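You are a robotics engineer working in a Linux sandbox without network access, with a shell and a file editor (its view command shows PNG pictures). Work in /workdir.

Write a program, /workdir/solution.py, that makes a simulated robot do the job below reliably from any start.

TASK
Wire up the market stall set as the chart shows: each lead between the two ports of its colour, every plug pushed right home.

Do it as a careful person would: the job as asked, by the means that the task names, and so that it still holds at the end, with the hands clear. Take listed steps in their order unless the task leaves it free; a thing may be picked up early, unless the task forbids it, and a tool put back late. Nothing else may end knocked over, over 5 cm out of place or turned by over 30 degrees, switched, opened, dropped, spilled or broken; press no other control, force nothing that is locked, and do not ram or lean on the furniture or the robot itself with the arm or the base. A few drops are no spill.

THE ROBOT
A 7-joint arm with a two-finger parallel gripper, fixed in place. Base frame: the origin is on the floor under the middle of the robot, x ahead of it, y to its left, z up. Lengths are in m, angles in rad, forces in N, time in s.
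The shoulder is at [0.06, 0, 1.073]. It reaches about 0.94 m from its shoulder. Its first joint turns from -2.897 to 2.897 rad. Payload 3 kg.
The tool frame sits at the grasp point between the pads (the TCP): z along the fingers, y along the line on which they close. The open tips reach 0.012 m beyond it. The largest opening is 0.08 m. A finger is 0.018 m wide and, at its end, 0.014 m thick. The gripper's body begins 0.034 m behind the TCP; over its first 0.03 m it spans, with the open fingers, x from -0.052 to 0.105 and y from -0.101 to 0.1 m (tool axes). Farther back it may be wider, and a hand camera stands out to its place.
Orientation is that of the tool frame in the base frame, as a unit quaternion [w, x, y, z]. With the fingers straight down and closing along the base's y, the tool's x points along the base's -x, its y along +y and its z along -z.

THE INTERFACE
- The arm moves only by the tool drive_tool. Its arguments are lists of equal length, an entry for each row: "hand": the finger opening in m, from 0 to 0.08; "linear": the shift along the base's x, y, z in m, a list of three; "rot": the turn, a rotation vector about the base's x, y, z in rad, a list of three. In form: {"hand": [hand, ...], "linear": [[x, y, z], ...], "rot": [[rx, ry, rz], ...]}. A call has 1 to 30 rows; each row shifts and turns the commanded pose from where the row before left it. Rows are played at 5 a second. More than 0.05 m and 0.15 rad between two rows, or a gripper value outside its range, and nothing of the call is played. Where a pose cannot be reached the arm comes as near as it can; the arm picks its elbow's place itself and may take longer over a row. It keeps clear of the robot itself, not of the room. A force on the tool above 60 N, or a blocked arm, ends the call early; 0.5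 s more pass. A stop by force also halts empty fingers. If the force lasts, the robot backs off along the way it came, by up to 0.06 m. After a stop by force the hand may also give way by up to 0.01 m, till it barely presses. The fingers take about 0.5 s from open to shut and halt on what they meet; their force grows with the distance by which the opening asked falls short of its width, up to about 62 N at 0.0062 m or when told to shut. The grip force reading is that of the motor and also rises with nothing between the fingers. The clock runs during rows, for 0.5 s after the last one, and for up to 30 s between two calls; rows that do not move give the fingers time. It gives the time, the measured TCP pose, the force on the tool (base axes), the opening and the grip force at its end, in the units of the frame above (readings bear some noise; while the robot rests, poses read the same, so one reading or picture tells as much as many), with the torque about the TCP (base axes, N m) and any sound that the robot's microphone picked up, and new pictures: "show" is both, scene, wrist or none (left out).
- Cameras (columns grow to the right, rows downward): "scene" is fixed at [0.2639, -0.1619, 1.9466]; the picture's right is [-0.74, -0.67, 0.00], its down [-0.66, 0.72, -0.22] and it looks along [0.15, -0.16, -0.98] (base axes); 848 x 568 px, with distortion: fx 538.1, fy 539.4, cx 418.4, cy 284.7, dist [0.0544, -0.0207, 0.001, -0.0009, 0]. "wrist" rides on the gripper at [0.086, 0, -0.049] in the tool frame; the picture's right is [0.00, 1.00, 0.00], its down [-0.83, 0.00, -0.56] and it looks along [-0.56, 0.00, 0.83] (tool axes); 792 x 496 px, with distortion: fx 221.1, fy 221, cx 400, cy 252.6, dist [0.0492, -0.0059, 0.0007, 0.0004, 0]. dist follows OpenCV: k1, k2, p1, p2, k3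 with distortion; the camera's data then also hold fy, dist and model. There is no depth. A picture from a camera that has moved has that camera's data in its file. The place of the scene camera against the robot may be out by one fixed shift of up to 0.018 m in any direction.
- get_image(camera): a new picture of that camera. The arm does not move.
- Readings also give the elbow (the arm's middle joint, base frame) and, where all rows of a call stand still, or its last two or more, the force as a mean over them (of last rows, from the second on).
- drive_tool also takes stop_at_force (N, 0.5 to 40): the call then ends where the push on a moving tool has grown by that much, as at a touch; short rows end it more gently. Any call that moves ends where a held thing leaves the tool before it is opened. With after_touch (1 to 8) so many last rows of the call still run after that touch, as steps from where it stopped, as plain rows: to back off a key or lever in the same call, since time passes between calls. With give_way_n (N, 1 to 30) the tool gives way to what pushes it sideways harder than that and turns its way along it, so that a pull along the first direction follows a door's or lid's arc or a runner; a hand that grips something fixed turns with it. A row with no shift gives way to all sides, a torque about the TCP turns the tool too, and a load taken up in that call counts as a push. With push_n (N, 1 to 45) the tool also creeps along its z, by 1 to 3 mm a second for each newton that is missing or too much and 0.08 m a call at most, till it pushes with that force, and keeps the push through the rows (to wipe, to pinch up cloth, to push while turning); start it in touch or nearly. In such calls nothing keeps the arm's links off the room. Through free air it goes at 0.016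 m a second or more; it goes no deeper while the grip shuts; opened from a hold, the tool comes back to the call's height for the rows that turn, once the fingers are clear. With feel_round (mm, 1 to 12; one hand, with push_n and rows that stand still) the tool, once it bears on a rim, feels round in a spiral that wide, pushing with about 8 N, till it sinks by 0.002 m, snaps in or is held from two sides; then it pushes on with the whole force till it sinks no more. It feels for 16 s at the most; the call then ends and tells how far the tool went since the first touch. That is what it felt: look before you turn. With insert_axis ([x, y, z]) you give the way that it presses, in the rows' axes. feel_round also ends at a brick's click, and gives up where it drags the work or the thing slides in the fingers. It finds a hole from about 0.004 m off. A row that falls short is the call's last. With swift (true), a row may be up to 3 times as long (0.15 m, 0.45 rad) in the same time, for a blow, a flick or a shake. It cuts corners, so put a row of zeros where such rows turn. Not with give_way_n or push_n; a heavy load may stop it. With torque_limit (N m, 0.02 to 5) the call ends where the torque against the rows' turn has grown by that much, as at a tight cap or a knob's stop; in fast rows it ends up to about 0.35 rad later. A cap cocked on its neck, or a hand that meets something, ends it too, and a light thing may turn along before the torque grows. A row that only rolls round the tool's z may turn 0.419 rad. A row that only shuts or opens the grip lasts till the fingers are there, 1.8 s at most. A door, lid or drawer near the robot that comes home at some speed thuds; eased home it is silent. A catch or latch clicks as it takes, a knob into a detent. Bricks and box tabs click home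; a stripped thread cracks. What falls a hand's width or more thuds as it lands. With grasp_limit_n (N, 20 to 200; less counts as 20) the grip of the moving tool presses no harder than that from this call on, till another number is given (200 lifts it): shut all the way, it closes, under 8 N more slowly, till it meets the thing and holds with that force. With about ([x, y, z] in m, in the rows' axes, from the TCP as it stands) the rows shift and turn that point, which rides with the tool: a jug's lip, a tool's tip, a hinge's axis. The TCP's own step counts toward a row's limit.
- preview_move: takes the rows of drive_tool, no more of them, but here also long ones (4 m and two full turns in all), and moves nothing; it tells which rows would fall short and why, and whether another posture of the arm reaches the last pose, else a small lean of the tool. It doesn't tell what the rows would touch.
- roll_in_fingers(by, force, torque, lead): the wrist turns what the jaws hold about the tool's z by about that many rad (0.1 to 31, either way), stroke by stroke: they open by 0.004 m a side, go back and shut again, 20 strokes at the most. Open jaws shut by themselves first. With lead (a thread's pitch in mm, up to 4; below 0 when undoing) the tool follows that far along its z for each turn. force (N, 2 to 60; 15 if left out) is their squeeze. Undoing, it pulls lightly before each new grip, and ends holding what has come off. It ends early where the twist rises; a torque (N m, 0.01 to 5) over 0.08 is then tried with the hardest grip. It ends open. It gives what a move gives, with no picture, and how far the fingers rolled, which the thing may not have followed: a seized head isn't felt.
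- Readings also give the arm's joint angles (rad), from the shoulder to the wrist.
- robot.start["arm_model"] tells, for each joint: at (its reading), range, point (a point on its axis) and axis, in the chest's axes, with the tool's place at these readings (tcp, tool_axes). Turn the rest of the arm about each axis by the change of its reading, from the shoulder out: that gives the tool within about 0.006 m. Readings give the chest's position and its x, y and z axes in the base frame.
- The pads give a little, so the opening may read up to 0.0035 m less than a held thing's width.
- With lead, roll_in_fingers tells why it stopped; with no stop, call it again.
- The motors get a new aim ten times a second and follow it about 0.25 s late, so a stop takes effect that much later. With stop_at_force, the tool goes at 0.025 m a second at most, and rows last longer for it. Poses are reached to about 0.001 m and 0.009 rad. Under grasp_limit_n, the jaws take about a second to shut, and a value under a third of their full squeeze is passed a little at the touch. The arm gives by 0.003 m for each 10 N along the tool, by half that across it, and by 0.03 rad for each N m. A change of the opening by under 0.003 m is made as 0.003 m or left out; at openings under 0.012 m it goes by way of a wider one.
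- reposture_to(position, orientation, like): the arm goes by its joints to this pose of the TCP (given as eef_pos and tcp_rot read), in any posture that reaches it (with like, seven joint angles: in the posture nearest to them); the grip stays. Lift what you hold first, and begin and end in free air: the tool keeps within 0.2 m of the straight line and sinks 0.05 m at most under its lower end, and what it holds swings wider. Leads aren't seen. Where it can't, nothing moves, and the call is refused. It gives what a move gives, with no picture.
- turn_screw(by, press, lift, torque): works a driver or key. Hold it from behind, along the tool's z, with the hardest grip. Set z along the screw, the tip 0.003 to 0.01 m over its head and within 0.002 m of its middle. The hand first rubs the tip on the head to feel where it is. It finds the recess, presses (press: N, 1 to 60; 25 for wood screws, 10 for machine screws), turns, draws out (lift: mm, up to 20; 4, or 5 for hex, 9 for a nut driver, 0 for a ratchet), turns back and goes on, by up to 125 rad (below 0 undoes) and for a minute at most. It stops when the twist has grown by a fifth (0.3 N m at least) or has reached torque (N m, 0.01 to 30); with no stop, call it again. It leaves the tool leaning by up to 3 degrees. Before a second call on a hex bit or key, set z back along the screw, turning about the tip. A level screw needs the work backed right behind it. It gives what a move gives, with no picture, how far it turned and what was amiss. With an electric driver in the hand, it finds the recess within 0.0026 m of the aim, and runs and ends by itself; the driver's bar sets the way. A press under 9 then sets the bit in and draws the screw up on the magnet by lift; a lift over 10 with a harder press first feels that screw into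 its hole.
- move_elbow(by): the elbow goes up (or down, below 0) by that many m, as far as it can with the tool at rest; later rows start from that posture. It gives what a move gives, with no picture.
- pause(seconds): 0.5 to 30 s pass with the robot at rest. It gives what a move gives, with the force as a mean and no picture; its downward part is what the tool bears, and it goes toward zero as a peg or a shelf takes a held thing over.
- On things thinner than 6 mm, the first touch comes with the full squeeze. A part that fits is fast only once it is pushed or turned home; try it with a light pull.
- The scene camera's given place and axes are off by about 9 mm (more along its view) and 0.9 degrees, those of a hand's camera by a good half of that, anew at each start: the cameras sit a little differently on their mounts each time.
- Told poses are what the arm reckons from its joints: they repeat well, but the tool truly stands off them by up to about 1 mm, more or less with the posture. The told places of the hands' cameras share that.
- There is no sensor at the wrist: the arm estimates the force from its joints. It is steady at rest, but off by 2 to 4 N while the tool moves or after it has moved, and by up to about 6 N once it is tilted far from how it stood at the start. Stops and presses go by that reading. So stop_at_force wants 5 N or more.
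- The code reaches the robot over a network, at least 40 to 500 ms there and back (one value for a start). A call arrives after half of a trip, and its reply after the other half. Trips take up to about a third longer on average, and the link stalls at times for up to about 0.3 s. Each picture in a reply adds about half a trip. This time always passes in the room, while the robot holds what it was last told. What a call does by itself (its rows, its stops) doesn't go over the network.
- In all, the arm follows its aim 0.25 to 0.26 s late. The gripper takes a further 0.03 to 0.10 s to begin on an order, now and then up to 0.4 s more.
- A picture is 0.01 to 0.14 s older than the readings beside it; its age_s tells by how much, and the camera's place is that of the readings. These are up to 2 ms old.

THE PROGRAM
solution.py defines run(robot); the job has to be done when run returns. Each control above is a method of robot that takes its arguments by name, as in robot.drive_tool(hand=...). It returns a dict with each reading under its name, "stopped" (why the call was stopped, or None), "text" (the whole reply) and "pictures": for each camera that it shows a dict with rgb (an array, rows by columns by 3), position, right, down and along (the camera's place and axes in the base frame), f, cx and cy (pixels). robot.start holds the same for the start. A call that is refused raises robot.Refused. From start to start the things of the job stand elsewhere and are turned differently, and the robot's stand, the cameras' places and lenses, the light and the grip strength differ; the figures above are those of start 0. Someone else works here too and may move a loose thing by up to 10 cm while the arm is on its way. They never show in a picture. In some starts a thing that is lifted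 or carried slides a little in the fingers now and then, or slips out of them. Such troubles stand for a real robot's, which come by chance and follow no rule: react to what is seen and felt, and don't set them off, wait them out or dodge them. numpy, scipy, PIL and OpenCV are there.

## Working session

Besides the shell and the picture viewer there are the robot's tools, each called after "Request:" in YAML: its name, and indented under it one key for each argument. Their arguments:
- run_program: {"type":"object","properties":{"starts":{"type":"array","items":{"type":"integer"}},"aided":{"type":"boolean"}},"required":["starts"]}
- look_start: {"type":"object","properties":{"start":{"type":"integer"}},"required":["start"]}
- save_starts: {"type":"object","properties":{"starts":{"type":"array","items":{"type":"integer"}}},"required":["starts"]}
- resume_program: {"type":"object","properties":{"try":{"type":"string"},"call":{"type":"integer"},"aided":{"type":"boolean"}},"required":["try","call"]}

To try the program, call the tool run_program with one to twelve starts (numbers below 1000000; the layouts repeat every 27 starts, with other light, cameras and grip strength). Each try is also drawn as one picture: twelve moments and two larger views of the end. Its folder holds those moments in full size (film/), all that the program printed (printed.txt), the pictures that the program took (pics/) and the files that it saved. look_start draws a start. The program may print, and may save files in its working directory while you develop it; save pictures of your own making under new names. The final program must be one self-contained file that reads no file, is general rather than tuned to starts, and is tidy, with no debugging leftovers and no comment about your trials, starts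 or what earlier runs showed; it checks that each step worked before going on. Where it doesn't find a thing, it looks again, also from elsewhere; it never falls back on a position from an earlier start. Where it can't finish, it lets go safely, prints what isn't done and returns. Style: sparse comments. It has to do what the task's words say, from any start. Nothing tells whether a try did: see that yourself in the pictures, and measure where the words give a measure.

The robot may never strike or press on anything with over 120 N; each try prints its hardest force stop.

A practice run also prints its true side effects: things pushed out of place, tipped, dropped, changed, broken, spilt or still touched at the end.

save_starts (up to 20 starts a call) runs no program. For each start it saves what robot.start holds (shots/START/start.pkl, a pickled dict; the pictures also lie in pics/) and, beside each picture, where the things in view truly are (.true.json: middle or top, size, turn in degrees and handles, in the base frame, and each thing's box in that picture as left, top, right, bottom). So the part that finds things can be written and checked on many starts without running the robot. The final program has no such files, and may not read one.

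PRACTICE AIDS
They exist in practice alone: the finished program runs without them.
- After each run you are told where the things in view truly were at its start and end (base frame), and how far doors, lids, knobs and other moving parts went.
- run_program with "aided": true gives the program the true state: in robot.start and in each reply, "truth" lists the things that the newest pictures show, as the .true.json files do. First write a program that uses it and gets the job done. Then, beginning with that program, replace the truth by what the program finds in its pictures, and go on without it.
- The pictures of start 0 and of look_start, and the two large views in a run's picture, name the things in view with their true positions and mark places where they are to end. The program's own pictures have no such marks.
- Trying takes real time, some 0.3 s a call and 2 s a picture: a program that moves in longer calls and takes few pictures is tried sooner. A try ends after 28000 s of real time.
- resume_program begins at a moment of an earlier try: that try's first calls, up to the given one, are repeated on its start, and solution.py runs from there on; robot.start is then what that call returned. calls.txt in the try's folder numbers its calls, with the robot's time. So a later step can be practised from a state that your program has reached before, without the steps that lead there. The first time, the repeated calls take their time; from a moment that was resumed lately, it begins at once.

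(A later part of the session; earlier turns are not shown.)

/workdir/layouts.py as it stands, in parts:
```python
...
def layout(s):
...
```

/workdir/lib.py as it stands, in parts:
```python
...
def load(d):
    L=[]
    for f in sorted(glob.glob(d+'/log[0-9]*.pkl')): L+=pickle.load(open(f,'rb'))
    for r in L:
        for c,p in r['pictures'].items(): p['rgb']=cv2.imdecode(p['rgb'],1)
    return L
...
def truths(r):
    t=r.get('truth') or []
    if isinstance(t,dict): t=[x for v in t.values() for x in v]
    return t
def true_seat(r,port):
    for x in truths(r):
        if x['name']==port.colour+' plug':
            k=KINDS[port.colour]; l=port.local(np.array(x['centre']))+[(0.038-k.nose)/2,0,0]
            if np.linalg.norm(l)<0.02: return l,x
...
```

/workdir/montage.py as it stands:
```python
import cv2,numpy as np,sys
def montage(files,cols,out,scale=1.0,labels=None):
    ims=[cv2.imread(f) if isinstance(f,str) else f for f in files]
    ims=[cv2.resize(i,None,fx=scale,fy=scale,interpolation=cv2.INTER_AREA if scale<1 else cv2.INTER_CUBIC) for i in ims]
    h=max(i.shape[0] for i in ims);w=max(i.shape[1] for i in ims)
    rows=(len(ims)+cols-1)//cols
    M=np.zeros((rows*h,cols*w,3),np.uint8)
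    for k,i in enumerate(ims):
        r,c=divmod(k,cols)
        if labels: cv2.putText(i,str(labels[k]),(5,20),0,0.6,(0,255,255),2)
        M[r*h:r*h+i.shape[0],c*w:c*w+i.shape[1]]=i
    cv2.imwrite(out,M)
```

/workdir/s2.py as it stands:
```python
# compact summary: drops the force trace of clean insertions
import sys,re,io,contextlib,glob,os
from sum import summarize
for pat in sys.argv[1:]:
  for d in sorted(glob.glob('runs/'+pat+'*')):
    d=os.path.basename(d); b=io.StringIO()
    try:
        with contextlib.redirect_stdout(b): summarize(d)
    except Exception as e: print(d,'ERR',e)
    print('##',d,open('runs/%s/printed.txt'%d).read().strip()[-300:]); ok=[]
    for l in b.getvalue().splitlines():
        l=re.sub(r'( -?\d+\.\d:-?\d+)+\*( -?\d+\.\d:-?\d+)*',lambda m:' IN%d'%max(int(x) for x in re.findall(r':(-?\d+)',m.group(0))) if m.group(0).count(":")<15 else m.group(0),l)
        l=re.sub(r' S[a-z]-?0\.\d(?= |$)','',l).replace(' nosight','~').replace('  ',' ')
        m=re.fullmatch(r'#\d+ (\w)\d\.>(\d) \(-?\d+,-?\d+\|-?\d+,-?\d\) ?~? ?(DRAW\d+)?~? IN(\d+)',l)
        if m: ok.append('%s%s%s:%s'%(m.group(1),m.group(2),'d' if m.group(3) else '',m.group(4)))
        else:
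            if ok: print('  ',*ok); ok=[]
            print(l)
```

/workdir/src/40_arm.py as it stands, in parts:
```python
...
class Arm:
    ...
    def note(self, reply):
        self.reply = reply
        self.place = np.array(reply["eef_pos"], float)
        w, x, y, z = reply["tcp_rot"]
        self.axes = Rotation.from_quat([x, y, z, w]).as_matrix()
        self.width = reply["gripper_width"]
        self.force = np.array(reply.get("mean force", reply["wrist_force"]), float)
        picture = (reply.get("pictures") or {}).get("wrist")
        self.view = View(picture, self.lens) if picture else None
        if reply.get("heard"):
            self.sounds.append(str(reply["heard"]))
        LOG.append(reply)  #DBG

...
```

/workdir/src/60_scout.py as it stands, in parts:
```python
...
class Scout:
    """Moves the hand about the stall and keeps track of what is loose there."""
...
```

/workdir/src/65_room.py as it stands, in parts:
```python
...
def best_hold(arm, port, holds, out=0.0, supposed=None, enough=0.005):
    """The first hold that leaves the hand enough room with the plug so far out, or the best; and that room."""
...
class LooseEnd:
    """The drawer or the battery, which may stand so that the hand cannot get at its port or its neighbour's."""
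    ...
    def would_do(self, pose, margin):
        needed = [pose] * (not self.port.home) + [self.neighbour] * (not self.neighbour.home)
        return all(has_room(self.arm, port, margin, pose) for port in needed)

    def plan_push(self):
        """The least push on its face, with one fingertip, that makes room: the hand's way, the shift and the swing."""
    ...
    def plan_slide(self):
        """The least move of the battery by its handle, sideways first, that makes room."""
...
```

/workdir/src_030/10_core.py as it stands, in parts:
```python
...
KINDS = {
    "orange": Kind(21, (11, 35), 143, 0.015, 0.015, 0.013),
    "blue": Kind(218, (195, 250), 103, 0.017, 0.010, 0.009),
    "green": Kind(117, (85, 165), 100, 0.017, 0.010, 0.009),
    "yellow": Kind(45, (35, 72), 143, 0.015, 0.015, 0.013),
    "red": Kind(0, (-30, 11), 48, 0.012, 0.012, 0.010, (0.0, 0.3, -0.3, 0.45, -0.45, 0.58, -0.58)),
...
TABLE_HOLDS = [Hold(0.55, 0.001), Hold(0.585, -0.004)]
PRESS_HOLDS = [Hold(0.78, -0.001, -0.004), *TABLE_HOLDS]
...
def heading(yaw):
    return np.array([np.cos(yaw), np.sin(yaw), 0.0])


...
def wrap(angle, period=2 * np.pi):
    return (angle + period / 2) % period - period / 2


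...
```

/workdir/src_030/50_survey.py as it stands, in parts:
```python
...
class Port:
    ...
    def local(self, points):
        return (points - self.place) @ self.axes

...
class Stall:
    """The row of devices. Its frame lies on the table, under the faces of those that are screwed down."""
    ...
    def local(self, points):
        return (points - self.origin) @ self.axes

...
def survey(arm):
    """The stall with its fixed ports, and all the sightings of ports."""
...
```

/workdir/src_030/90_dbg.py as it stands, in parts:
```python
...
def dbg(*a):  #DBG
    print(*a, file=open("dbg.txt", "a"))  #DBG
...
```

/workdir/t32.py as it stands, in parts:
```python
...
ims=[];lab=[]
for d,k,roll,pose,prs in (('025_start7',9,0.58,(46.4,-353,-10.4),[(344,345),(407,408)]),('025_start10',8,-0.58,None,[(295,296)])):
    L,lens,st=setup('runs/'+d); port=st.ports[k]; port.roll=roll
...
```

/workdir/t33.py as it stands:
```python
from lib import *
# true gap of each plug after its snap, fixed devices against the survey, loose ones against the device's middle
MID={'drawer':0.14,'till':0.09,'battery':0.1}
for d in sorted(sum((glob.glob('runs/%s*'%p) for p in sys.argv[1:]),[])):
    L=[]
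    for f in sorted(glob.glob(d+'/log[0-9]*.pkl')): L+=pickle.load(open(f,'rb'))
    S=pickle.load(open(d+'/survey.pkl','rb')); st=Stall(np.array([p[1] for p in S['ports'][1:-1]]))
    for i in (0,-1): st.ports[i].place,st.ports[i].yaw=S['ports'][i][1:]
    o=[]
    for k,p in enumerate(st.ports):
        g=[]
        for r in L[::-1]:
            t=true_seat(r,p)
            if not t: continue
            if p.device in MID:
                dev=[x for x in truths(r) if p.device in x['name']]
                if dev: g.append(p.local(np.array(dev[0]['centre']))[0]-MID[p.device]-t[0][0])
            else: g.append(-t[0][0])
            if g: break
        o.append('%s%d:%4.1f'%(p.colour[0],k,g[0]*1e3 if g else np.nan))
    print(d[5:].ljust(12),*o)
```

```bash
cd /workdir; python s2.py 036 | cut -c1-420; python t33.py 036; grep "^push\|^slide\|loose orange" runs/036_start7/dbg.txt | cut -c1-70
```

```text
## 036_start7 Not done: no plug is home in the drawer's orange port.
#41 r0.>9 (-170,-195|-13,4) h(1.2 m0.7) IN15
   r8d:45 y7:27 y5:25 g6:37 g4:23 b3:23 b2:26
#208 o0.>1 (-89,348|58,2) Dkk4/Dkk4~ h(-3.4 m0.2) 2.0:0 3.0:1 3.4:5 5.5:5 7.2:8 7.5:17 8.5:20 8.6:27 8.7:32 8.7:32 11.1:26 11.5:34 14.5:25* 14.1:33 14.1:33
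#235 o0.>0 (-172,418|54,2) 1.5:2 2.9:4 3.9:4 7.0:5 7.8:8 10.5:8 12.8:8 16.1:8 18.7:8 18.7:1 17.5:-3 17.5:-2 So5.4 8.0:10 10.2:9 13.0:9 15.4:6 18.1:10 18.8:7 So5.3 8.3:9 10.9:10 12.1:10 13.7:4 So5.7 7.9:8 8.5:9 9.2:3 So5.0
#297 i0 So5.2 So4.3 So4.6 So5.4 8.0:1 So4.8 Sr1.7 Sr2.0 8.8:6 10.3:11 13.1:12 14.7:14 17.5:14 Sr1.3
#345 i0 Sy0.5(m0.99 0.79) So1.1 So4.5 So5.3 7.7:0 So5.2 7.4:7 So5.6 7.3:7 So5.2
#380 i0 So4.9 So5.6 7.1:2 So5.7 7.5:6 So5.3 So5.2 handle 0.6496115326881409 -6.00000000000 handle 0.6574956774711609 -14.0 [ 0.1929 END ?obbgygyrr 780.4 425
036_start7   o0: 5.3 o1: 0.2 b2:-0.4 b3: 0.3 g4: 0.4 y5:-0.1 g6: 1.0 y7: 0.1 r8: 1.5 r9: 1.9
loose orange 5 [-45.2 437.1  39.8] 4.054790543213402
push drawer 0.01 0.0 -0.05 1.6266940555764693
loose orange 1 [-35.4 432.4  41.4] 5.5894145732284
loose orange 2 [-32.5 434.1  39.9] 5.472619284926566
slide -0.02 -0.04 32.0856365273261
```

```bash
cd /workdir && cat > t35.py <<'EOF'
# insertion traces for one port index
import sys,re,glob
k=sys.argv[1]
for d in sorted(sum((glob.glob('runs/%s*'%p) for p in sys.argv[2:]),[])):
    cur=None;o=[]
    for l in open(d+'/dbg.txt'):
        if l.startswith('  port'): cur=l.split()[1]
        if l.startswith('== insp'): cur=None
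        if cur==k and l.startswith('      d='):
            v=[float(x) for x in re.findall(r'-?\d+\.?\d*',l)]
            if v[0]>4: o.append('%.1f:%.0f,%.0f,%.0f%s'%(v[1],*v[4:7],'*' if 'snap' in l else ''))
    print(d[5:].replace('_start',':'),*o[:11])
EOF
python t35.py 0 030 036 025; python - <<'EOF'
from lib import *
L=[]
for f in sorted(glob.glob('runs/036_start7/log[0-9]*.pkl')): L+=pickle.load(open(f,'rb'))
last=None
for i,r in enumerate(L):
    for x in truths(r):
        if 'drawer' in x['name']:
            v=(x['centre'][:2],x.get('yaw'))
            if v!=last: print(i,*v,end='; ')
            last=v
print([x for x in truths(L[240]) if 'drawer' in x['name']])
EOF
grep -n "#24[3-9] " runs/036_start7/dbg.txt | cut -c1-30
```

```text
025:10 4.2:3,-1,-1 6.0:5,1,-2 7.9:8,3,-2 10.2:9,1,-2 12.1:10,2,-2 14.4:9,1,-2 17.4:11,1,-2 20.1:9,1,-2 21.4:9,2,-2 21.7:8,-0,-0 22.4:5,-1,-0
025:17 4.8:1,0,-0 6.7:2,0,-0 8.1:6,3,-1 10.9:6,2,0* 12.4:5,3,-0
025:4 4.1:4,2,-3 6.7:2,1,-1 8.1:7,3,-1 8.4:9,3,-2 8.3:10,3,0 8.9:9,3,-2 9.1:5,1,-2 9.4:-0,4,-1 9.2:-5,-2,2 9.2:-4,-1,1 10.0:6,1,-1
025:5 5.6:3,-1,3 8.2:3,-1,4 9.2:4,-1,2 11.9:5,-1,4 14.3:6,-0,3* 14.4:10,2,2
025:7 3.5:4,2,1 6.3:5,2,-0 7.6:11,2,-1 8.3:14,4,-1 12.2:8,2,-1* 12.2:12,4,-2
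025:8 5.8:4,-0,1 7.5:6,1,2 10.0:6,2,2 12.2:8,1,1* 12.3:11,2,1
030:1 3.8:2,-1,0 6.5:3,-0,0 7.5:7,1,0 10.0:7,2,0 12.4:8,3,-0* 12.5:14,5,-1 12.5:16,6,-1 12.6:19,8,-2
030:10 4.7:2,-0,-1 7.9:3,2,1 8.3:5,3,-0 8.3:-4,3,2 8.3:-4,0,3 8.3:-4,2,3 8.2:6,2,-2 9.7:12,1,-1 13.1:9,-1,-1* 13.4:15,0,-1 13.7:21,1,-2
030:12 4.1:4,0,-1 5.7:4,-1,0 7.4:7,0,-0 8.4:10,1,-0 9.9:13,2,-0 12.6:12,2,-0* 13.3:17,4,-1 13.3:22,6,-2 13.3:24,5,-2
030:2 3.5:5,2,-1 6.3:6,2,-1 7.3:10,2,-1 8.1:13,4,-2 11.8:9,3,-1* 12.6:15,4,-2 12.7:24,8,-3
030:3 5.5:3,1,0 7.5:4,1,1 8.1:10,4,-0 9.4:14,3,-1 13.1:10,4,-1* 13.1:18,7,-1 13.1:21,7,-3 13.1:24,6,-3 13.2:26,8,-4
030:6 4.2:2,-1,0 6.9:2,-1,2 7.9:5,-0,1 9.0:12,3,-0 12.9:10,-1,1* 13.4:15,2,0 13.6:21,5,-1 13.7:22,4,-1 14.5:22,5,-0
030:7 4.1:3,-2,-2 6.9:4,-2,-0 8.4:8,-1,-1 8.6:13,1,-2 12.8:9,-2,-0* 13.3:15,2,-1 13.3:23,6,-2 13.9:24,6,-2
030:9 4.6:2,-1,0 6.6:3,-1,1 8.1:7,0,0 10.3:7,1,1 12.4:8,0,2* 13.4:13,2,0 14.9:12,2,1 16.4:13,3,1
036:7 3.9:4,-0,-1 7.0:5,-1,-0 7.8:8,1,-2 10.5:8,0,0 12.8:8,-1,-0 16.1:8,3,-1 18.7:8,2,-2 18.7:1,2,-1 17.5:-3,-3,2 17.5:-2,-3,0 8.0:10,4,-2
3 [1.058, 0.14] -121.0; 23 [1.059, 0.14] -121.0; 24 [1.068, 0.136] -119.0; 248 [1.071, 0.135] -119.0; 249 [1.073, 0.134] -119.0; 250 [1.075, 0.133] -118.0; 251 [1.078, 0.133] -118.0; 264 [1.079, 0.132] -118.0; 265 [1.082, 0.131] -118.0; 266 [1.084, 0.131] -118.0; 267 [1.086, 0.13] -118.0; 268 [1.087, 0.13] -118.0; 277 [1.088, 0.129] -118.0; 278 [1.09, 0.129] -118.0; 279 [1.091, 0.129] -118.0; 280 [1.093, 0.128] -118.0; 290 [1.094, 0.128] -118.0; [{'name': 'stall cash drawer', 'centre': [1.068, 0.136, 0.778], 'size': [0.22, 0.28, 0.095], 'yaw': -119.0, 'tilt': 0, 'foot_top_z': [0.73, 0.825]}]
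443:   #243 t=438.8 [0.8877 0.
445:   #244 t=439.6 [0.8891 0.
447:   #245 t=440.4 [0.89   0.
449:   #246 t=441.4 [0.8928 0.
451:   #247 t=442.3 [0.8936 0.
453:   #248 t=443.1 [0.896  0.
455:   #249 t=443.9 [0.8982 0.
```

```bash
cd /workdir && grep "#2[2-5] " runs/036_start7/dbg.txt | cut -c1-100; grep -c push runs/025_start10/dbg.txt; python - <<'EOF'
from lib import *
for n in ('025_start10','030_start10','030_start7','025_start7','030_start9','030_start6','030_start12'):
    L=[]
    for f in sorted(glob.glob('runs/%s/log[0-9]*.pkl'%n)): L+=pickle.load(open(f,'rb'))
    last=None; o=[]
    for i,r in enumerate(L[:300]):
        for x in truths(r):
            if 'drawer' in x['name']:
                v=(x['centre'][:2],x.get('yaw'))
                if v!=last: o.append('%d %s %.0f F%.0f'%(i,np.round(np.subtract(v[0],first)*1e3).astype(int).tolist() if last else v[0],v[1],np.hypot(*r['wrist_force'][:2])))
                if last is None: first=v[0]
                last=v
    print(n,*o[:7],sep='; ')
EOF
python sum.py 025_start10 | grep " o[0-9]" | cut -c1-260
```

```text
   #22 t=63.5 [0.8707 0.1771 0.7983] err [-0.3  0.6  0.4] F [-2.8  2.   0.7] w 0.0296 0.0   
   #23 t=65.3 [0.8888 0.1663 0.7983] err [-1.9  1.6  0.4] F [-8.   1.6  1.4] w 0.0299 0.8   
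   #24 t=67.4 [0.8973 0.1559 0.7992] err [-2.3  1.6  1.3] F [-10.4   3.5   5.4] w 0.0299 0.4   
   #25 t=69.2 [0.8822 0.1644 0.7977] err [-0.2 -0.2 -0.2] F [-3.8  0.4  1.7] w 0.0296 0.0   
3
025_start10; 14 [0.875, 0.484] -89 F3; 143 [15, 3] -91 F1; 147 [24, 3] -91 F2; 151 [31, 5] -92 F1; 166 [32, 5] -92 F9; 167 [34, 6] -92 F11; 168 [35, 6] -92 F12
030_start10; 14 [0.875, 0.484] -89 F1
030_start7; 3 [1.058, 0.14] -121 F3; 276 [8, -3] -120 F4
025_start7; 3 [1.058, 0.14] -121 F2; 269 [10, -3] -119 F3
030_start9; 3 [0.779, 0.588] -89 F2; 59 [1, 0] -89 F14; 60 [3, 1] -89 F13; 61 [4, 1] -89 F14
030_start6; 3 [0.92, 0.502] -99 F2
030_start12; 3 [0.605, 0.745] -81 F2; 226 [1, 0] -81 F3; 230 [3, 0] -81 F3
#119 o0 !REACH@119 UNW.>1 (-88,373|-7,2)  1.1:-0 2.1:3 2.5:5 4.6:3 6.2:11 7.4:14 9.8:13 11.6:14*
#141 o0.>0 push drawer 0.018000000000000002 0.45 0. L L push drawer 0.01 0.45 0.04 -1.1006424313 L L push drawer 0.01 0.45 0.04 -1.1006424313 L L
#154 o1.>0 (-76,457|15,2)  1.9:3 2.9:4 4.2:3 6.0:5 7.9:8 10.2:9 12.1:10 14.4:9 17.4:11 20.1:9 21.4:9 21.7:8 22.4:5 22.5:-4 22.5:-4 22.5:-4 So4.3 9.1:8 11.5:9 14.0:9* 15.0:9 So0.7
```

```bash
cd /workdir && sed -i "s/o.append('%.1f:%.0f,%.0f,%.0f%s'%(v\[1\],\*v\[4:7\],/o.append('%.1f(%.1f):%.0f%s'%(v[1],v[0]-v[1],v[4],/" t35.py && python t35.py 0 030_start7 025_start7 036 025_start10 030_start10 030_start9; grep "#27[4-6] " runs/030_start7/dbg.txt | cut -c1-100; grep "#22[5-9] \|#230 " runs/030_start12/dbg.txt | cut -c1-120; ls runs/036_start7/film | tail -3
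```

```text
025:10 4.2(0.9):3 6.0(1.7):5 7.9(2.4):8 10.2(2.7):9 12.1(3.4):10 14.4(3.7):9 17.4(3.3):11 20.1(3.2):9 21.4(3.1):9 21.7(2.8):8 22.4(2.1):5
025:7 3.5(1.6):4 6.3(1.4):5 7.6(2.7):11 8.3(4.6):14 12.2(3.3):8* 12.2(4.5):12
030:10 4.7(1.3):2 7.9(0.7):3 8.3(2.9):5 8.3(-1.0):-4 8.3(-1.0):-4 8.3(-1.0):-4 8.2(2.6):6 9.7(3.7):12 13.1(2.9):9* 13.4(5.2):15 13.7(7.1):21
030:7 4.1(1.0):3 6.9(0.8):4 8.4(1.9):8 8.6(4.3):13 12.8(2.7):9* 13.3(4.8):15 13.3(7.3):23 13.9(7.7):24
030:9 4.6(0.5):2 6.6(1.1):3 8.1(2.2):7 10.3(2.6):7 12.4(3.1):8* 13.4(4.7):13 14.9(4.6):12 16.4(4.6):13
036:7 3.9(1.2):4 7.0(0.7):5 7.8(2.5):8 10.5(2.4):8 12.8(2.7):8 16.1(2.0):8 18.7(2.0):8 18.7(-1.0):1 17.5(0.2):-3 17.5(0.2):-2 8.0(2.2):10
   #274 t=491.9 [0.7927 0.1008 0.8466] err [-0.3  1.2  1.2] F [-1.88  1.83 -0.09] w 0.0299 0.1 P  
   #275 t=494.9 [0.87   0.1781 0.799 ] err [-0.3  0.9  1. ] F [-3.5  1.2  0.4] w 0.0299 0.2   
   #276 t=497.9 [0.8817 0.1642 0.7987] err [-0.4  0.1  0.7] F [-2.9  2.2  0.5] w 0.0299 0.1   
   #225 t=369.9 [0.4381 0.6531 0.818 ] err [-0.   0.2  1.4] F [-0.3  2.2  1.3] w 0.0298 0.0   
   #226 t=372.7 [0.4508 0.6525 0.8178] err [0.2 0.5 1.2] F [1.  2.9 0.2] w 0.0298 0.1   
   #227 t=375.4 [0.4345 0.7054 0.8902] err [ 0.2 -0.   1.2] F [0.74 1.84 1.49] w 0.0598 0.1 P  
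   #228 t=377.6 [0.4523 0.607  0.8895] err [-0.  -0.   0.5] F [0.76 2.56 1.35] w 0.0598 0.0 P  
   #229 t=380.4 [0.4401 0.6525 0.8179] err [0.  0.2 1.3] F [1.  1.5 1.2] w 0.0298 0.1   
   #230 t=382.8 [0.4603 0.654  0.8172] err [7.7 2.6 0.6] F [-0.7  2.6  1.4] w 0.0298 0.4  stopped in row 9: the force on
09_562s.png
10_735s.png
11_780s.png
```

```bash
cd /workdir && grep " 443.1 " runs/036_start7/calls.txt; grep -A1 "#248 " runs/036_start7/dbg.txt | cut -c1-120; cat > solution.py <<'EOF'
import numpy as np
def run(robot):
    y=np.radians(-29.3); a=np.array([np.cos(y),np.sin(y),0]); l=np.array([-a[1],a[0],0])
    p0=np.array(robot.start['eef_pos'])
    def go(rows,**o):
        n=len(rows); r=robot.drive_tool(hand=[0.0]*n,linear=np.round(np.outer(rows,a)*1e-3,4).tolist(),rot=[[0,0,0]]*n,**o)
        f=np.array(r['wrist_force']); p=(np.array(r['eef_pos'])-p0)*1e3
        t=r['truth']; t=[x for v in t.values() for x in v] if isinstance(t,dict) else t
        d=[(np.array(x['centre'])-p0)@a*1e3 for x in t if 'drawer' in x['name']]
        print(rows,'%.1f: F%.0f'%(p@a,f@a),np.round(d[:1],1),r.get('heard',''),(r['stopped'] or '')[10:70])
        return 'snap' in str(r.get('heard',''))
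    go([0])
    for v in (10,14,18,22,26):
        go([-6])
        if go([v,-(v-9)]): break
    go([2]); go([2]); go([-3])
EOF
```

```text
259 443.1 s drive_tool
   #248 t=443.1 [0.896  0.1865 0.7798] err [-2.   1.8 -0.1] F [-9.6  4.2 -0.4] w 0.0138 57.9   
      d=12.9 [10.5  1.1  0. ] 7.5 0.3 0.5 
```

Request:
resume_program:
  try: "036_start7"
  call: 259
  aided: true

```text
start 7: the program ran to its end; ended at 453 s after 10 calls; force stops 0; side effects: stall orange lead a is still touched; picture: runs/037_start7/film.png
truly, at the start (base frame, m): orange lead middle [0.673, 0.229, 0.734]; orange plug middle [0.805, 0.24, 0.738], turned -105.0 degrees; orange plug middle [0.772, 0.159, 0.738], turned -101.0 degrees; blue lead middle [0.638, 0.146, 0.735]; blue plug middle [0.756, 0.099, 0.735], turned -132.0 degrees; blue plug middle [0.697, 0.037, 0.736], turned -131.0 degrees; green lead middle [0.595, 0.077, 0.733]; green plug middle [0.678, -0.017, 0.735], turned -159.0 degrees; green plug middle [0.598, -0.048, 0.735], turned -159.0 degrees; yellow lead middle [0.421, -0.128, 0.733]; yellow plug middle [0.539, -0.173, 0.738], turned -131.0 degrees; yellow plug middle [0.484, -0.239, 0.738], turned -134.0 degrees; red lead middle [0.402, -0.15, 0.734]; red plug middle [0.512, -0.206, 0.736], turned -134.0 degrees; red plug middle [0.453, -0.268, 0.736], turned -137.0 degrees
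truly, at the end (base frame, m): orange lead middle [0.791, 0.147, 0.751]; orange plug middle [0.926, 0.167, 0.77], turned -120.0 degrees; orange plug middle [0.874, 0.06, 0.77], turned -125.0 degrees; blue lead middle [0.719, 0.04, 0.749]; blue plug middle [0.839, 0.012, 0.77], turned -125.0 degrees; blue plug middle [0.773, -0.082, 0.77], turned -125.0 degrees; green lead middle [0.595, -0.141, 0.75]; green plug middle [0.738, -0.132, 0.77], turned -125.0 degrees; green plug middle [0.635, -0.278, 0.77], turned -127.0 degrees; yellow lead middle [0.552, -0.212, 0.748]; yellow plug middle [0.706, -0.182, 0.77], turned -124.0 degrees; yellow plug middle [0.577, -0.366, 0.77], turned -125.0 degrees; red lead middle [0.435, -0.419, 0.751]; red plug middle [0.54, -0.414, 0.772], turned -125.0 degrees; red plug middle [0.532, -0.526, 0.77], turned -128.0 degrees; stall cash drawer middle [1.08, 0.131, 0.778], turned -118.0 degrees
[0] 0.0: F-11 [177.8]  
[-6] -2.0: F1 [177.8]  
[10, -1] 3.7: F-8 [180.9]  
[-6] 0.6: F-1 [180.]  
[14, -5] 9.8: F-1 [183.1]  
[-6] 5.8: F5 [179.6]  
[18, -9] 13.3: F-11 [185.3] snap 
[2] 15.0: F-9 [186.7]  
[2] 15.5: F-6 [187.6]  
[-3] 15.5: F-5 [187.6]
```

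```bash
cd /workdir && cat t25.py | head -40
```

```text
from layouts import *
import lib,time
lib.dbg=lambda *a: print('     ',*[round(x,3) if isinstance(x,float) else x for x in a])
for s in range(27):
    st,arm,T=layout(s); arm.stall=st; sc=Scout(arm,st); o=[]
    for k,p in enumerate(st.ports):
        h,r=best_hold(arm,p,TABLE_HOLDS)
        if h!=TABLE_HOLDS[0] or r<0.005: o.append('p%d %s%.2f:%.0f/%.0f/%.0f'%(k,'SL'[h.along<0],h.roll,r*1e3,1e3*best_hold(arm,p,TABLE_HOLDS,KINDS[p.colour].nose-0.007,enough=1)[1],1e3*best_hold(arm,p,PRESS_HOLDS,enough=1)[1]))
    print(s,*o)
    for e in (LooseEnd(sc,*st.ports[:2]),LooseEnd(sc,*st.ports[:-3:-1])):
        if e.port.device=='drawer' and has_room(arm,e.port,0.003): e.port.filled=e.port.home=True
        if not e.would_do(e.port,0.003):
            t=time.time(); pl=e.plan_push()
            if not pl: print('      no push',e.port.device); 
            if not pl and e.port.device=='battery': e.plan_slide()
            if pl: print('       back',np.round(e.neighbour.local(e.outline(e.port)).max(0)[0],3),np.round(e.neighbour.local(e.outline(pl[1])).max(0)[0],3))
            if time.time()-t>2: print('      t',time.time()-t)
```

```bash
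cd /workdir && cat > t25.py <<'EOF'
from layouts import *
import lib,time
o=[]
lib.dbg=lambda *a: o.extend([round(x,3) if isinstance(x,float) else x for x in a if x not in('drawer','battery')])
for s in range(27):
    st,arm,T=layout(s); arm.stall=st; sc=Scout(arm,st)
    for e in (LooseEnd(sc,*st.ports[:2]),LooseEnd(sc,*st.ports[:-3:-1])):
        o.clear()
        rooms=['%.0f/%.0f'%(1e3*best_hold(arm,p,TABLE_HOLDS,KINDS[p.colour].nose-0.007,enough=1)[1],1e3*best_hold(arm,p,PRESS_HOLDS,enough=1)[1]) for p in (e.port,e.neighbour)]
        if not e.would_do(e.port,0.005):
            pl=e.plan_push()
            if not pl and e.port.device=='battery': e.plan_slide()
            print(s,e.port.device[0],np.round(e.neighbour.local(e.port.place)[:2]*1e3),round(np.degrees(e.port.yaw-st.yaw)),*rooms,*o)
EOF
python t25.py
```

```text
0 b [ 61. -87.] -11 -3/-3 18/15 push 0.014 -0.45 -0.103 4.77
2 b [ 56. -68.] -15 -9/-10 18/15 push 0.03 -0.45 -0.103 10.221
4 d [ 29. 140.] 9 3/1 20/14
5 b [ 55. -72.] -18 -9/-11 18/15 push 0.03 -0.45 -0.103 10.221
7 d [-46. 122.] 4 11/8 -1/-2 push 0.01 0.0 -0.05 1.627
7 b [103. -18.] -32 -24/-25 18/15 slide 0.0 -0.04 32.086
8 b [ 83. -44.] -22 -23/-21 18/15 slide 0.0 -0.03 20.054
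10 d [ 22. 131.] 10 5/4 20/14 push 0.026 0.45 0.04 -2.862
10 b [-58. -89.] 0 17/14 -7/-7 push 0.018 -0.45 -0.103 6.133
12 d [-39. 128.] -2 30/26 1/-0 push 0.006 0.0 -0.05 0.976
14 d [-38. 123.] 0 30/26 4/3 push 0.006 0.0 -0.05 0.976
19 b [ 54. -95.] -14 -0/0 18/15 push 0.014 -0.45 -0.103 4.77
22 b [ 49. -95.] -23 -4/-3 18/15 push 0.018 -0.45 -0.103 6.133
26 b [ 55. -87.] -3 4/2 17/14 push 0.014 -0.45 -0.103 4.77
```

```bash
cd /workdir && cat > t36.py <<'EOF'
# per insertion: peak before snap, true plug pose in front of the mouth (left, up, yaw, pitch), along error, final gap
from lib import *
import re
for d in sorted(sum((glob.glob('runs/%s*'%p) for p in sys.argv[2:]),[])):
    L=[]
    for f in sorted(glob.glob(d+'/log[0-9]*.pkl')): L+=pickle.load(open(f,'rb'))
    S=pickle.load(open(d+'/survey.pkl','rb')); st=Stall(np.array([p[1] for p in S['ports'][1:-1]]))
    k=None;o=[]
    for l in open(d+'/dbg.txt'):
        if m:=re.match(r'   #(\d+) ',l): n=int(m.group(1))
        if l.startswith('  port'): k=int(l.split()[1]); peak=0; pre=None
        if l.startswith('  grips'): g=l.split()[2] if l.split()[2]!='trace' else ''
        if k in(1,2,3,4,5,6,7,8) and l.startswith('      d='):
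            v=[float(x) for x in re.findall(r'-?\d+\.?\d*',l)]; p=st.ports[k]
            if v[0]==-3 and (t:=true_seat(L[n],p)): pre='al%.1f y%.1f z%.1f yaw%.0f p%.0f'%((t[0][0]+KINDS[p.colour].nose)*1e3-v[1],*(t[0][1:]*1e3),np.degrees(wrap(np.radians(t[1]['yaw']+90)-p.yaw,np.pi)),90-t[1]['tilt'])
            if 'snap' in l:
                if peak>float(sys.argv[1]) or 'k' in g: print(d[5:],p.colour[0],k,g,'peak%.0f'%peak,pre)
                k=None
            peak=max(peak,v[4])
EOF
python t36.py 20 030 036; python t35.py 8 036; grep -A14 "DRAW" runs/036_start7/dbg.txt | grep "held\|sight" | cut -c1-100; grep -B8 DRAW runs/036_start7/dbg.txt | grep "plug \|grips"
```

```text
030_start10 y 7  peak27 al0.1 y0.3 z1.6 yaw0 p0
030_start12 r 8  peak20 al-0.1 y0.6 z0.0 yaw0 p0
030_start12 g 6  peak20 al-0.0 y-0.2 z1.0 yaw-1 p0
030_start12 b 2  peak32 al0.5 y1.2 z1.0 yaw-1 p0
030_start12 o 1  peak25 al0.7 y0.7 z0.2 yaw0 p0
030_start3 y 5  peak20 al-2.7 y0.8 z-1.9 yaw-0 p-6
030_start7 r 8  peak36 al-1.1 y-1.1 z3.5 yaw-1 p9
030_start7 y 7  peak28 al-0.2 y-0.5 z-0.5 yaw-0 p0
030_start7 b 2  peak26 al0.3 y-0.0 z0.7 yaw1 p0
036_start7 r 8 D4 peak35 al-0.4 y-0.6 z0.4 yaw-0 p6
036_start7 g 6 D4 peak25 al-0.2 y-1.0 z-0.5 yaw-0 p0
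036_start7 o 1 Dkk4 peak34 al-0.4 y0.1 z0.6 yaw1 p4
036:7 1.9(3.2):9 3.7(3.1):10 4.6(4.8):16 5.4(6.6):21 5.9(8.7):27 5.9(10.9):35 9.8(7.0):22* 9.0(10.4):32 9.1(12.9):41 9.0(14.0):41 9.0(15.1):45
  sight [[-0.0, -0.02], [-0.04, -0.09]] []
  held [ 0.06 -0.43  0.77] [-0.  -6.6] 0.47
  plug [-172.7  -96.5    2.6] [74.1  3.2 -6.1] 0.91
  grips D4 D4 trace 20
```

```bash
cd /workdir && python - <<'EOF'
s=open('t33.py').read()
s=s.replace("g.append(p.local(np.array(dev[0]['centre']))[0]-MID[p.device]-t[0][0])","g.append((np.array(dev[0]['centre'])-t[1]['centre'])@heading(np.radians(dev[0]['yaw']+90) if p.device!='till' else p.yaw)-MID[p.device]-(0.038-KINDS[p.colour].nose)/2)")
open('t33.py','w').write(s)
EOF
python t33.py 036 030_start[1-369]*
cat > t37.py <<'EOF'
from lib import *
import re
R=[]
for d in sorted(sum((glob.glob('runs/%s*'%p) for p in sys.argv[1:]),[])):
    L=[]
    for f in sorted(glob.glob(d+'/log[0-9]*.pkl')): L+=pickle.load(open(f,'rb'))
    S=pickle.load(open(d+'/survey.pkl','rb')); st=Stall(np.array([p[1] for p in S['ports'][1:-1]]))
    for l in open(d+'/dbg.txt'):
        if m:=re.match(r'   #(\d+) ',l): n=int(m.group(1))
        if l.startswith('=='): c=l.split()[1]
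        if l.startswith('  plug '):
            v=[float(x) for x in re.findall(r'-?\d+\.?\d*',l)]
            for x in truths(L[n]):
                if x['name']==c+' plug' and np.linalg.norm(st.local(np.array(x['centre']))[:2]*1e3-v[:2])<15: R.append((90-x['tilt'],v[4],v[2],c[0],v[6],st.local(np.array(x['centre']))[2]*1e3-KINDS[c].height*500))
for c in 'obgyr':
    a=np.array([r[1:3] for r in R if r[3]==c and r[0]==0]); print(c,len(a),a.mean(0).round(1),a.std(0).round(1),a.max(0),a.min(0))
print([(r[3],r[0],r[1],r[2],round(float(r[5]),1)) for r in sorted(R) if r[0]!=0])
EOF
python t37.py 030 036 025
```

```text
030_start1   o0:-0.1 o1: 0.6 b2: 0.2 b3: 0.4 g4: 0.4 y5:-0.5 g6: 0.3 y7:-0.5 r8:-0.8 r9: 0.0
030_start10  o0: 0.2 o1: 0.0 b2: 0.8 b3: 1.1 g4: 0.6 y5: 0.9 g6: 0.0 y7: 0.3 r8:-0.1 r9: 0.6
030_start12  o0: 0.7 o1:-0.5 b2:-0.1 b3:-0.1 g4: 0.2 y5: 0.6 g6:-0.3 y7:-0.5 r8:-0.6 r9: 0.4
030_start2   o0:-0.8 o1: 0.1 b2:-0.5 b3: 0.5 g4: 1.1 y5: 0.8 g6:-0.1 y7:-0.0 r8: 0.8 r9:-0.2
030_start3   o0: 0.7 o1: 0.2 b2: 0.2 b3: 1.7 g4: 0.5 y5:-0.4 g6:-0.4 y7:-0.3 r8: 0.4 r9: 0.5
030_start6   o0: 0.1 o1: 0.6 b2: 0.7 b3:-0.0 g4: 0.9 y5: 1.9 g6: 0.0 y7: 0.3 r8: 0.6 r9: 0.5
030_start9   o0: 0.2 o1: 0.8 b2: 0.5 b3: 0.3 g4: 1.1 y5: 0.9 g6:-0.1 y7: 0.4 r8: 0.8 r9:-0.2
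036_start7   o0: 5.3 o1: 0.2 b2:-0.4 b3: 0.3 g4: 0.4 y5:-0.1 g6: 1.0 y7: 0.1 r8: 1.5 r9: 0.6
o 28 [1.7 0.5] [1.1 0.4] [4.7 1.1] [-0.5 -0.2]
b 41 [2.3 0.9] [0.7 0.5] [3.8 2. ] [1.1 0.2]
g 33 [2.5 0.8] [0.9 0.5] [5.2 2.3] [ 1.  -0.1]
y 35 [3.2 0.5] [2.4 0.6] [14.6  2.2] [ 0.5 -0.7]
r 29 [1.7 0.3] [1.4 0.5] [4.4 1.4] [-0.7 -0.9]
[('r', 1, 0.6, 0.5, 0.0), ('r', 2, 1.1, 0.5, 0.3), ('o', 2, 2.1, 0.5, 0.2), ('o', 2, 3.3, 1.0, -0.3), ('g', 2, 5.8, 0.7, 0.7), ('y', 2, 7.7, 1.7, -0.3), ('y', 4, 4.2, 1.3, 1.4), ('r', 5, -2.2, 1.5, 2.6), ('o', 5, 1.6, 1.1, 1.0), ('o', 5, 3.1, 1.2, 1.1), ('o', 5, 3.7, 1.6, 1.1), ('r', 6, 3.2, 2.6, 1.5), ('o', 6, 3.6, 1.8, 1.1), ('o', 6, 3.8, 1.9, 1.1), ('r', 6, 5.5, 2.1, 1.6), ('o', 7, 6.0, 1.6, 1.2), ('o', 10, 8.3, 3.2, 2.1), ('r', 12, 10.7, 3.1, 2.3), ('o', 14, 9.3, 3.6, 3.1), ('o', 18, 15.6, 4.1, 3.1)]
```

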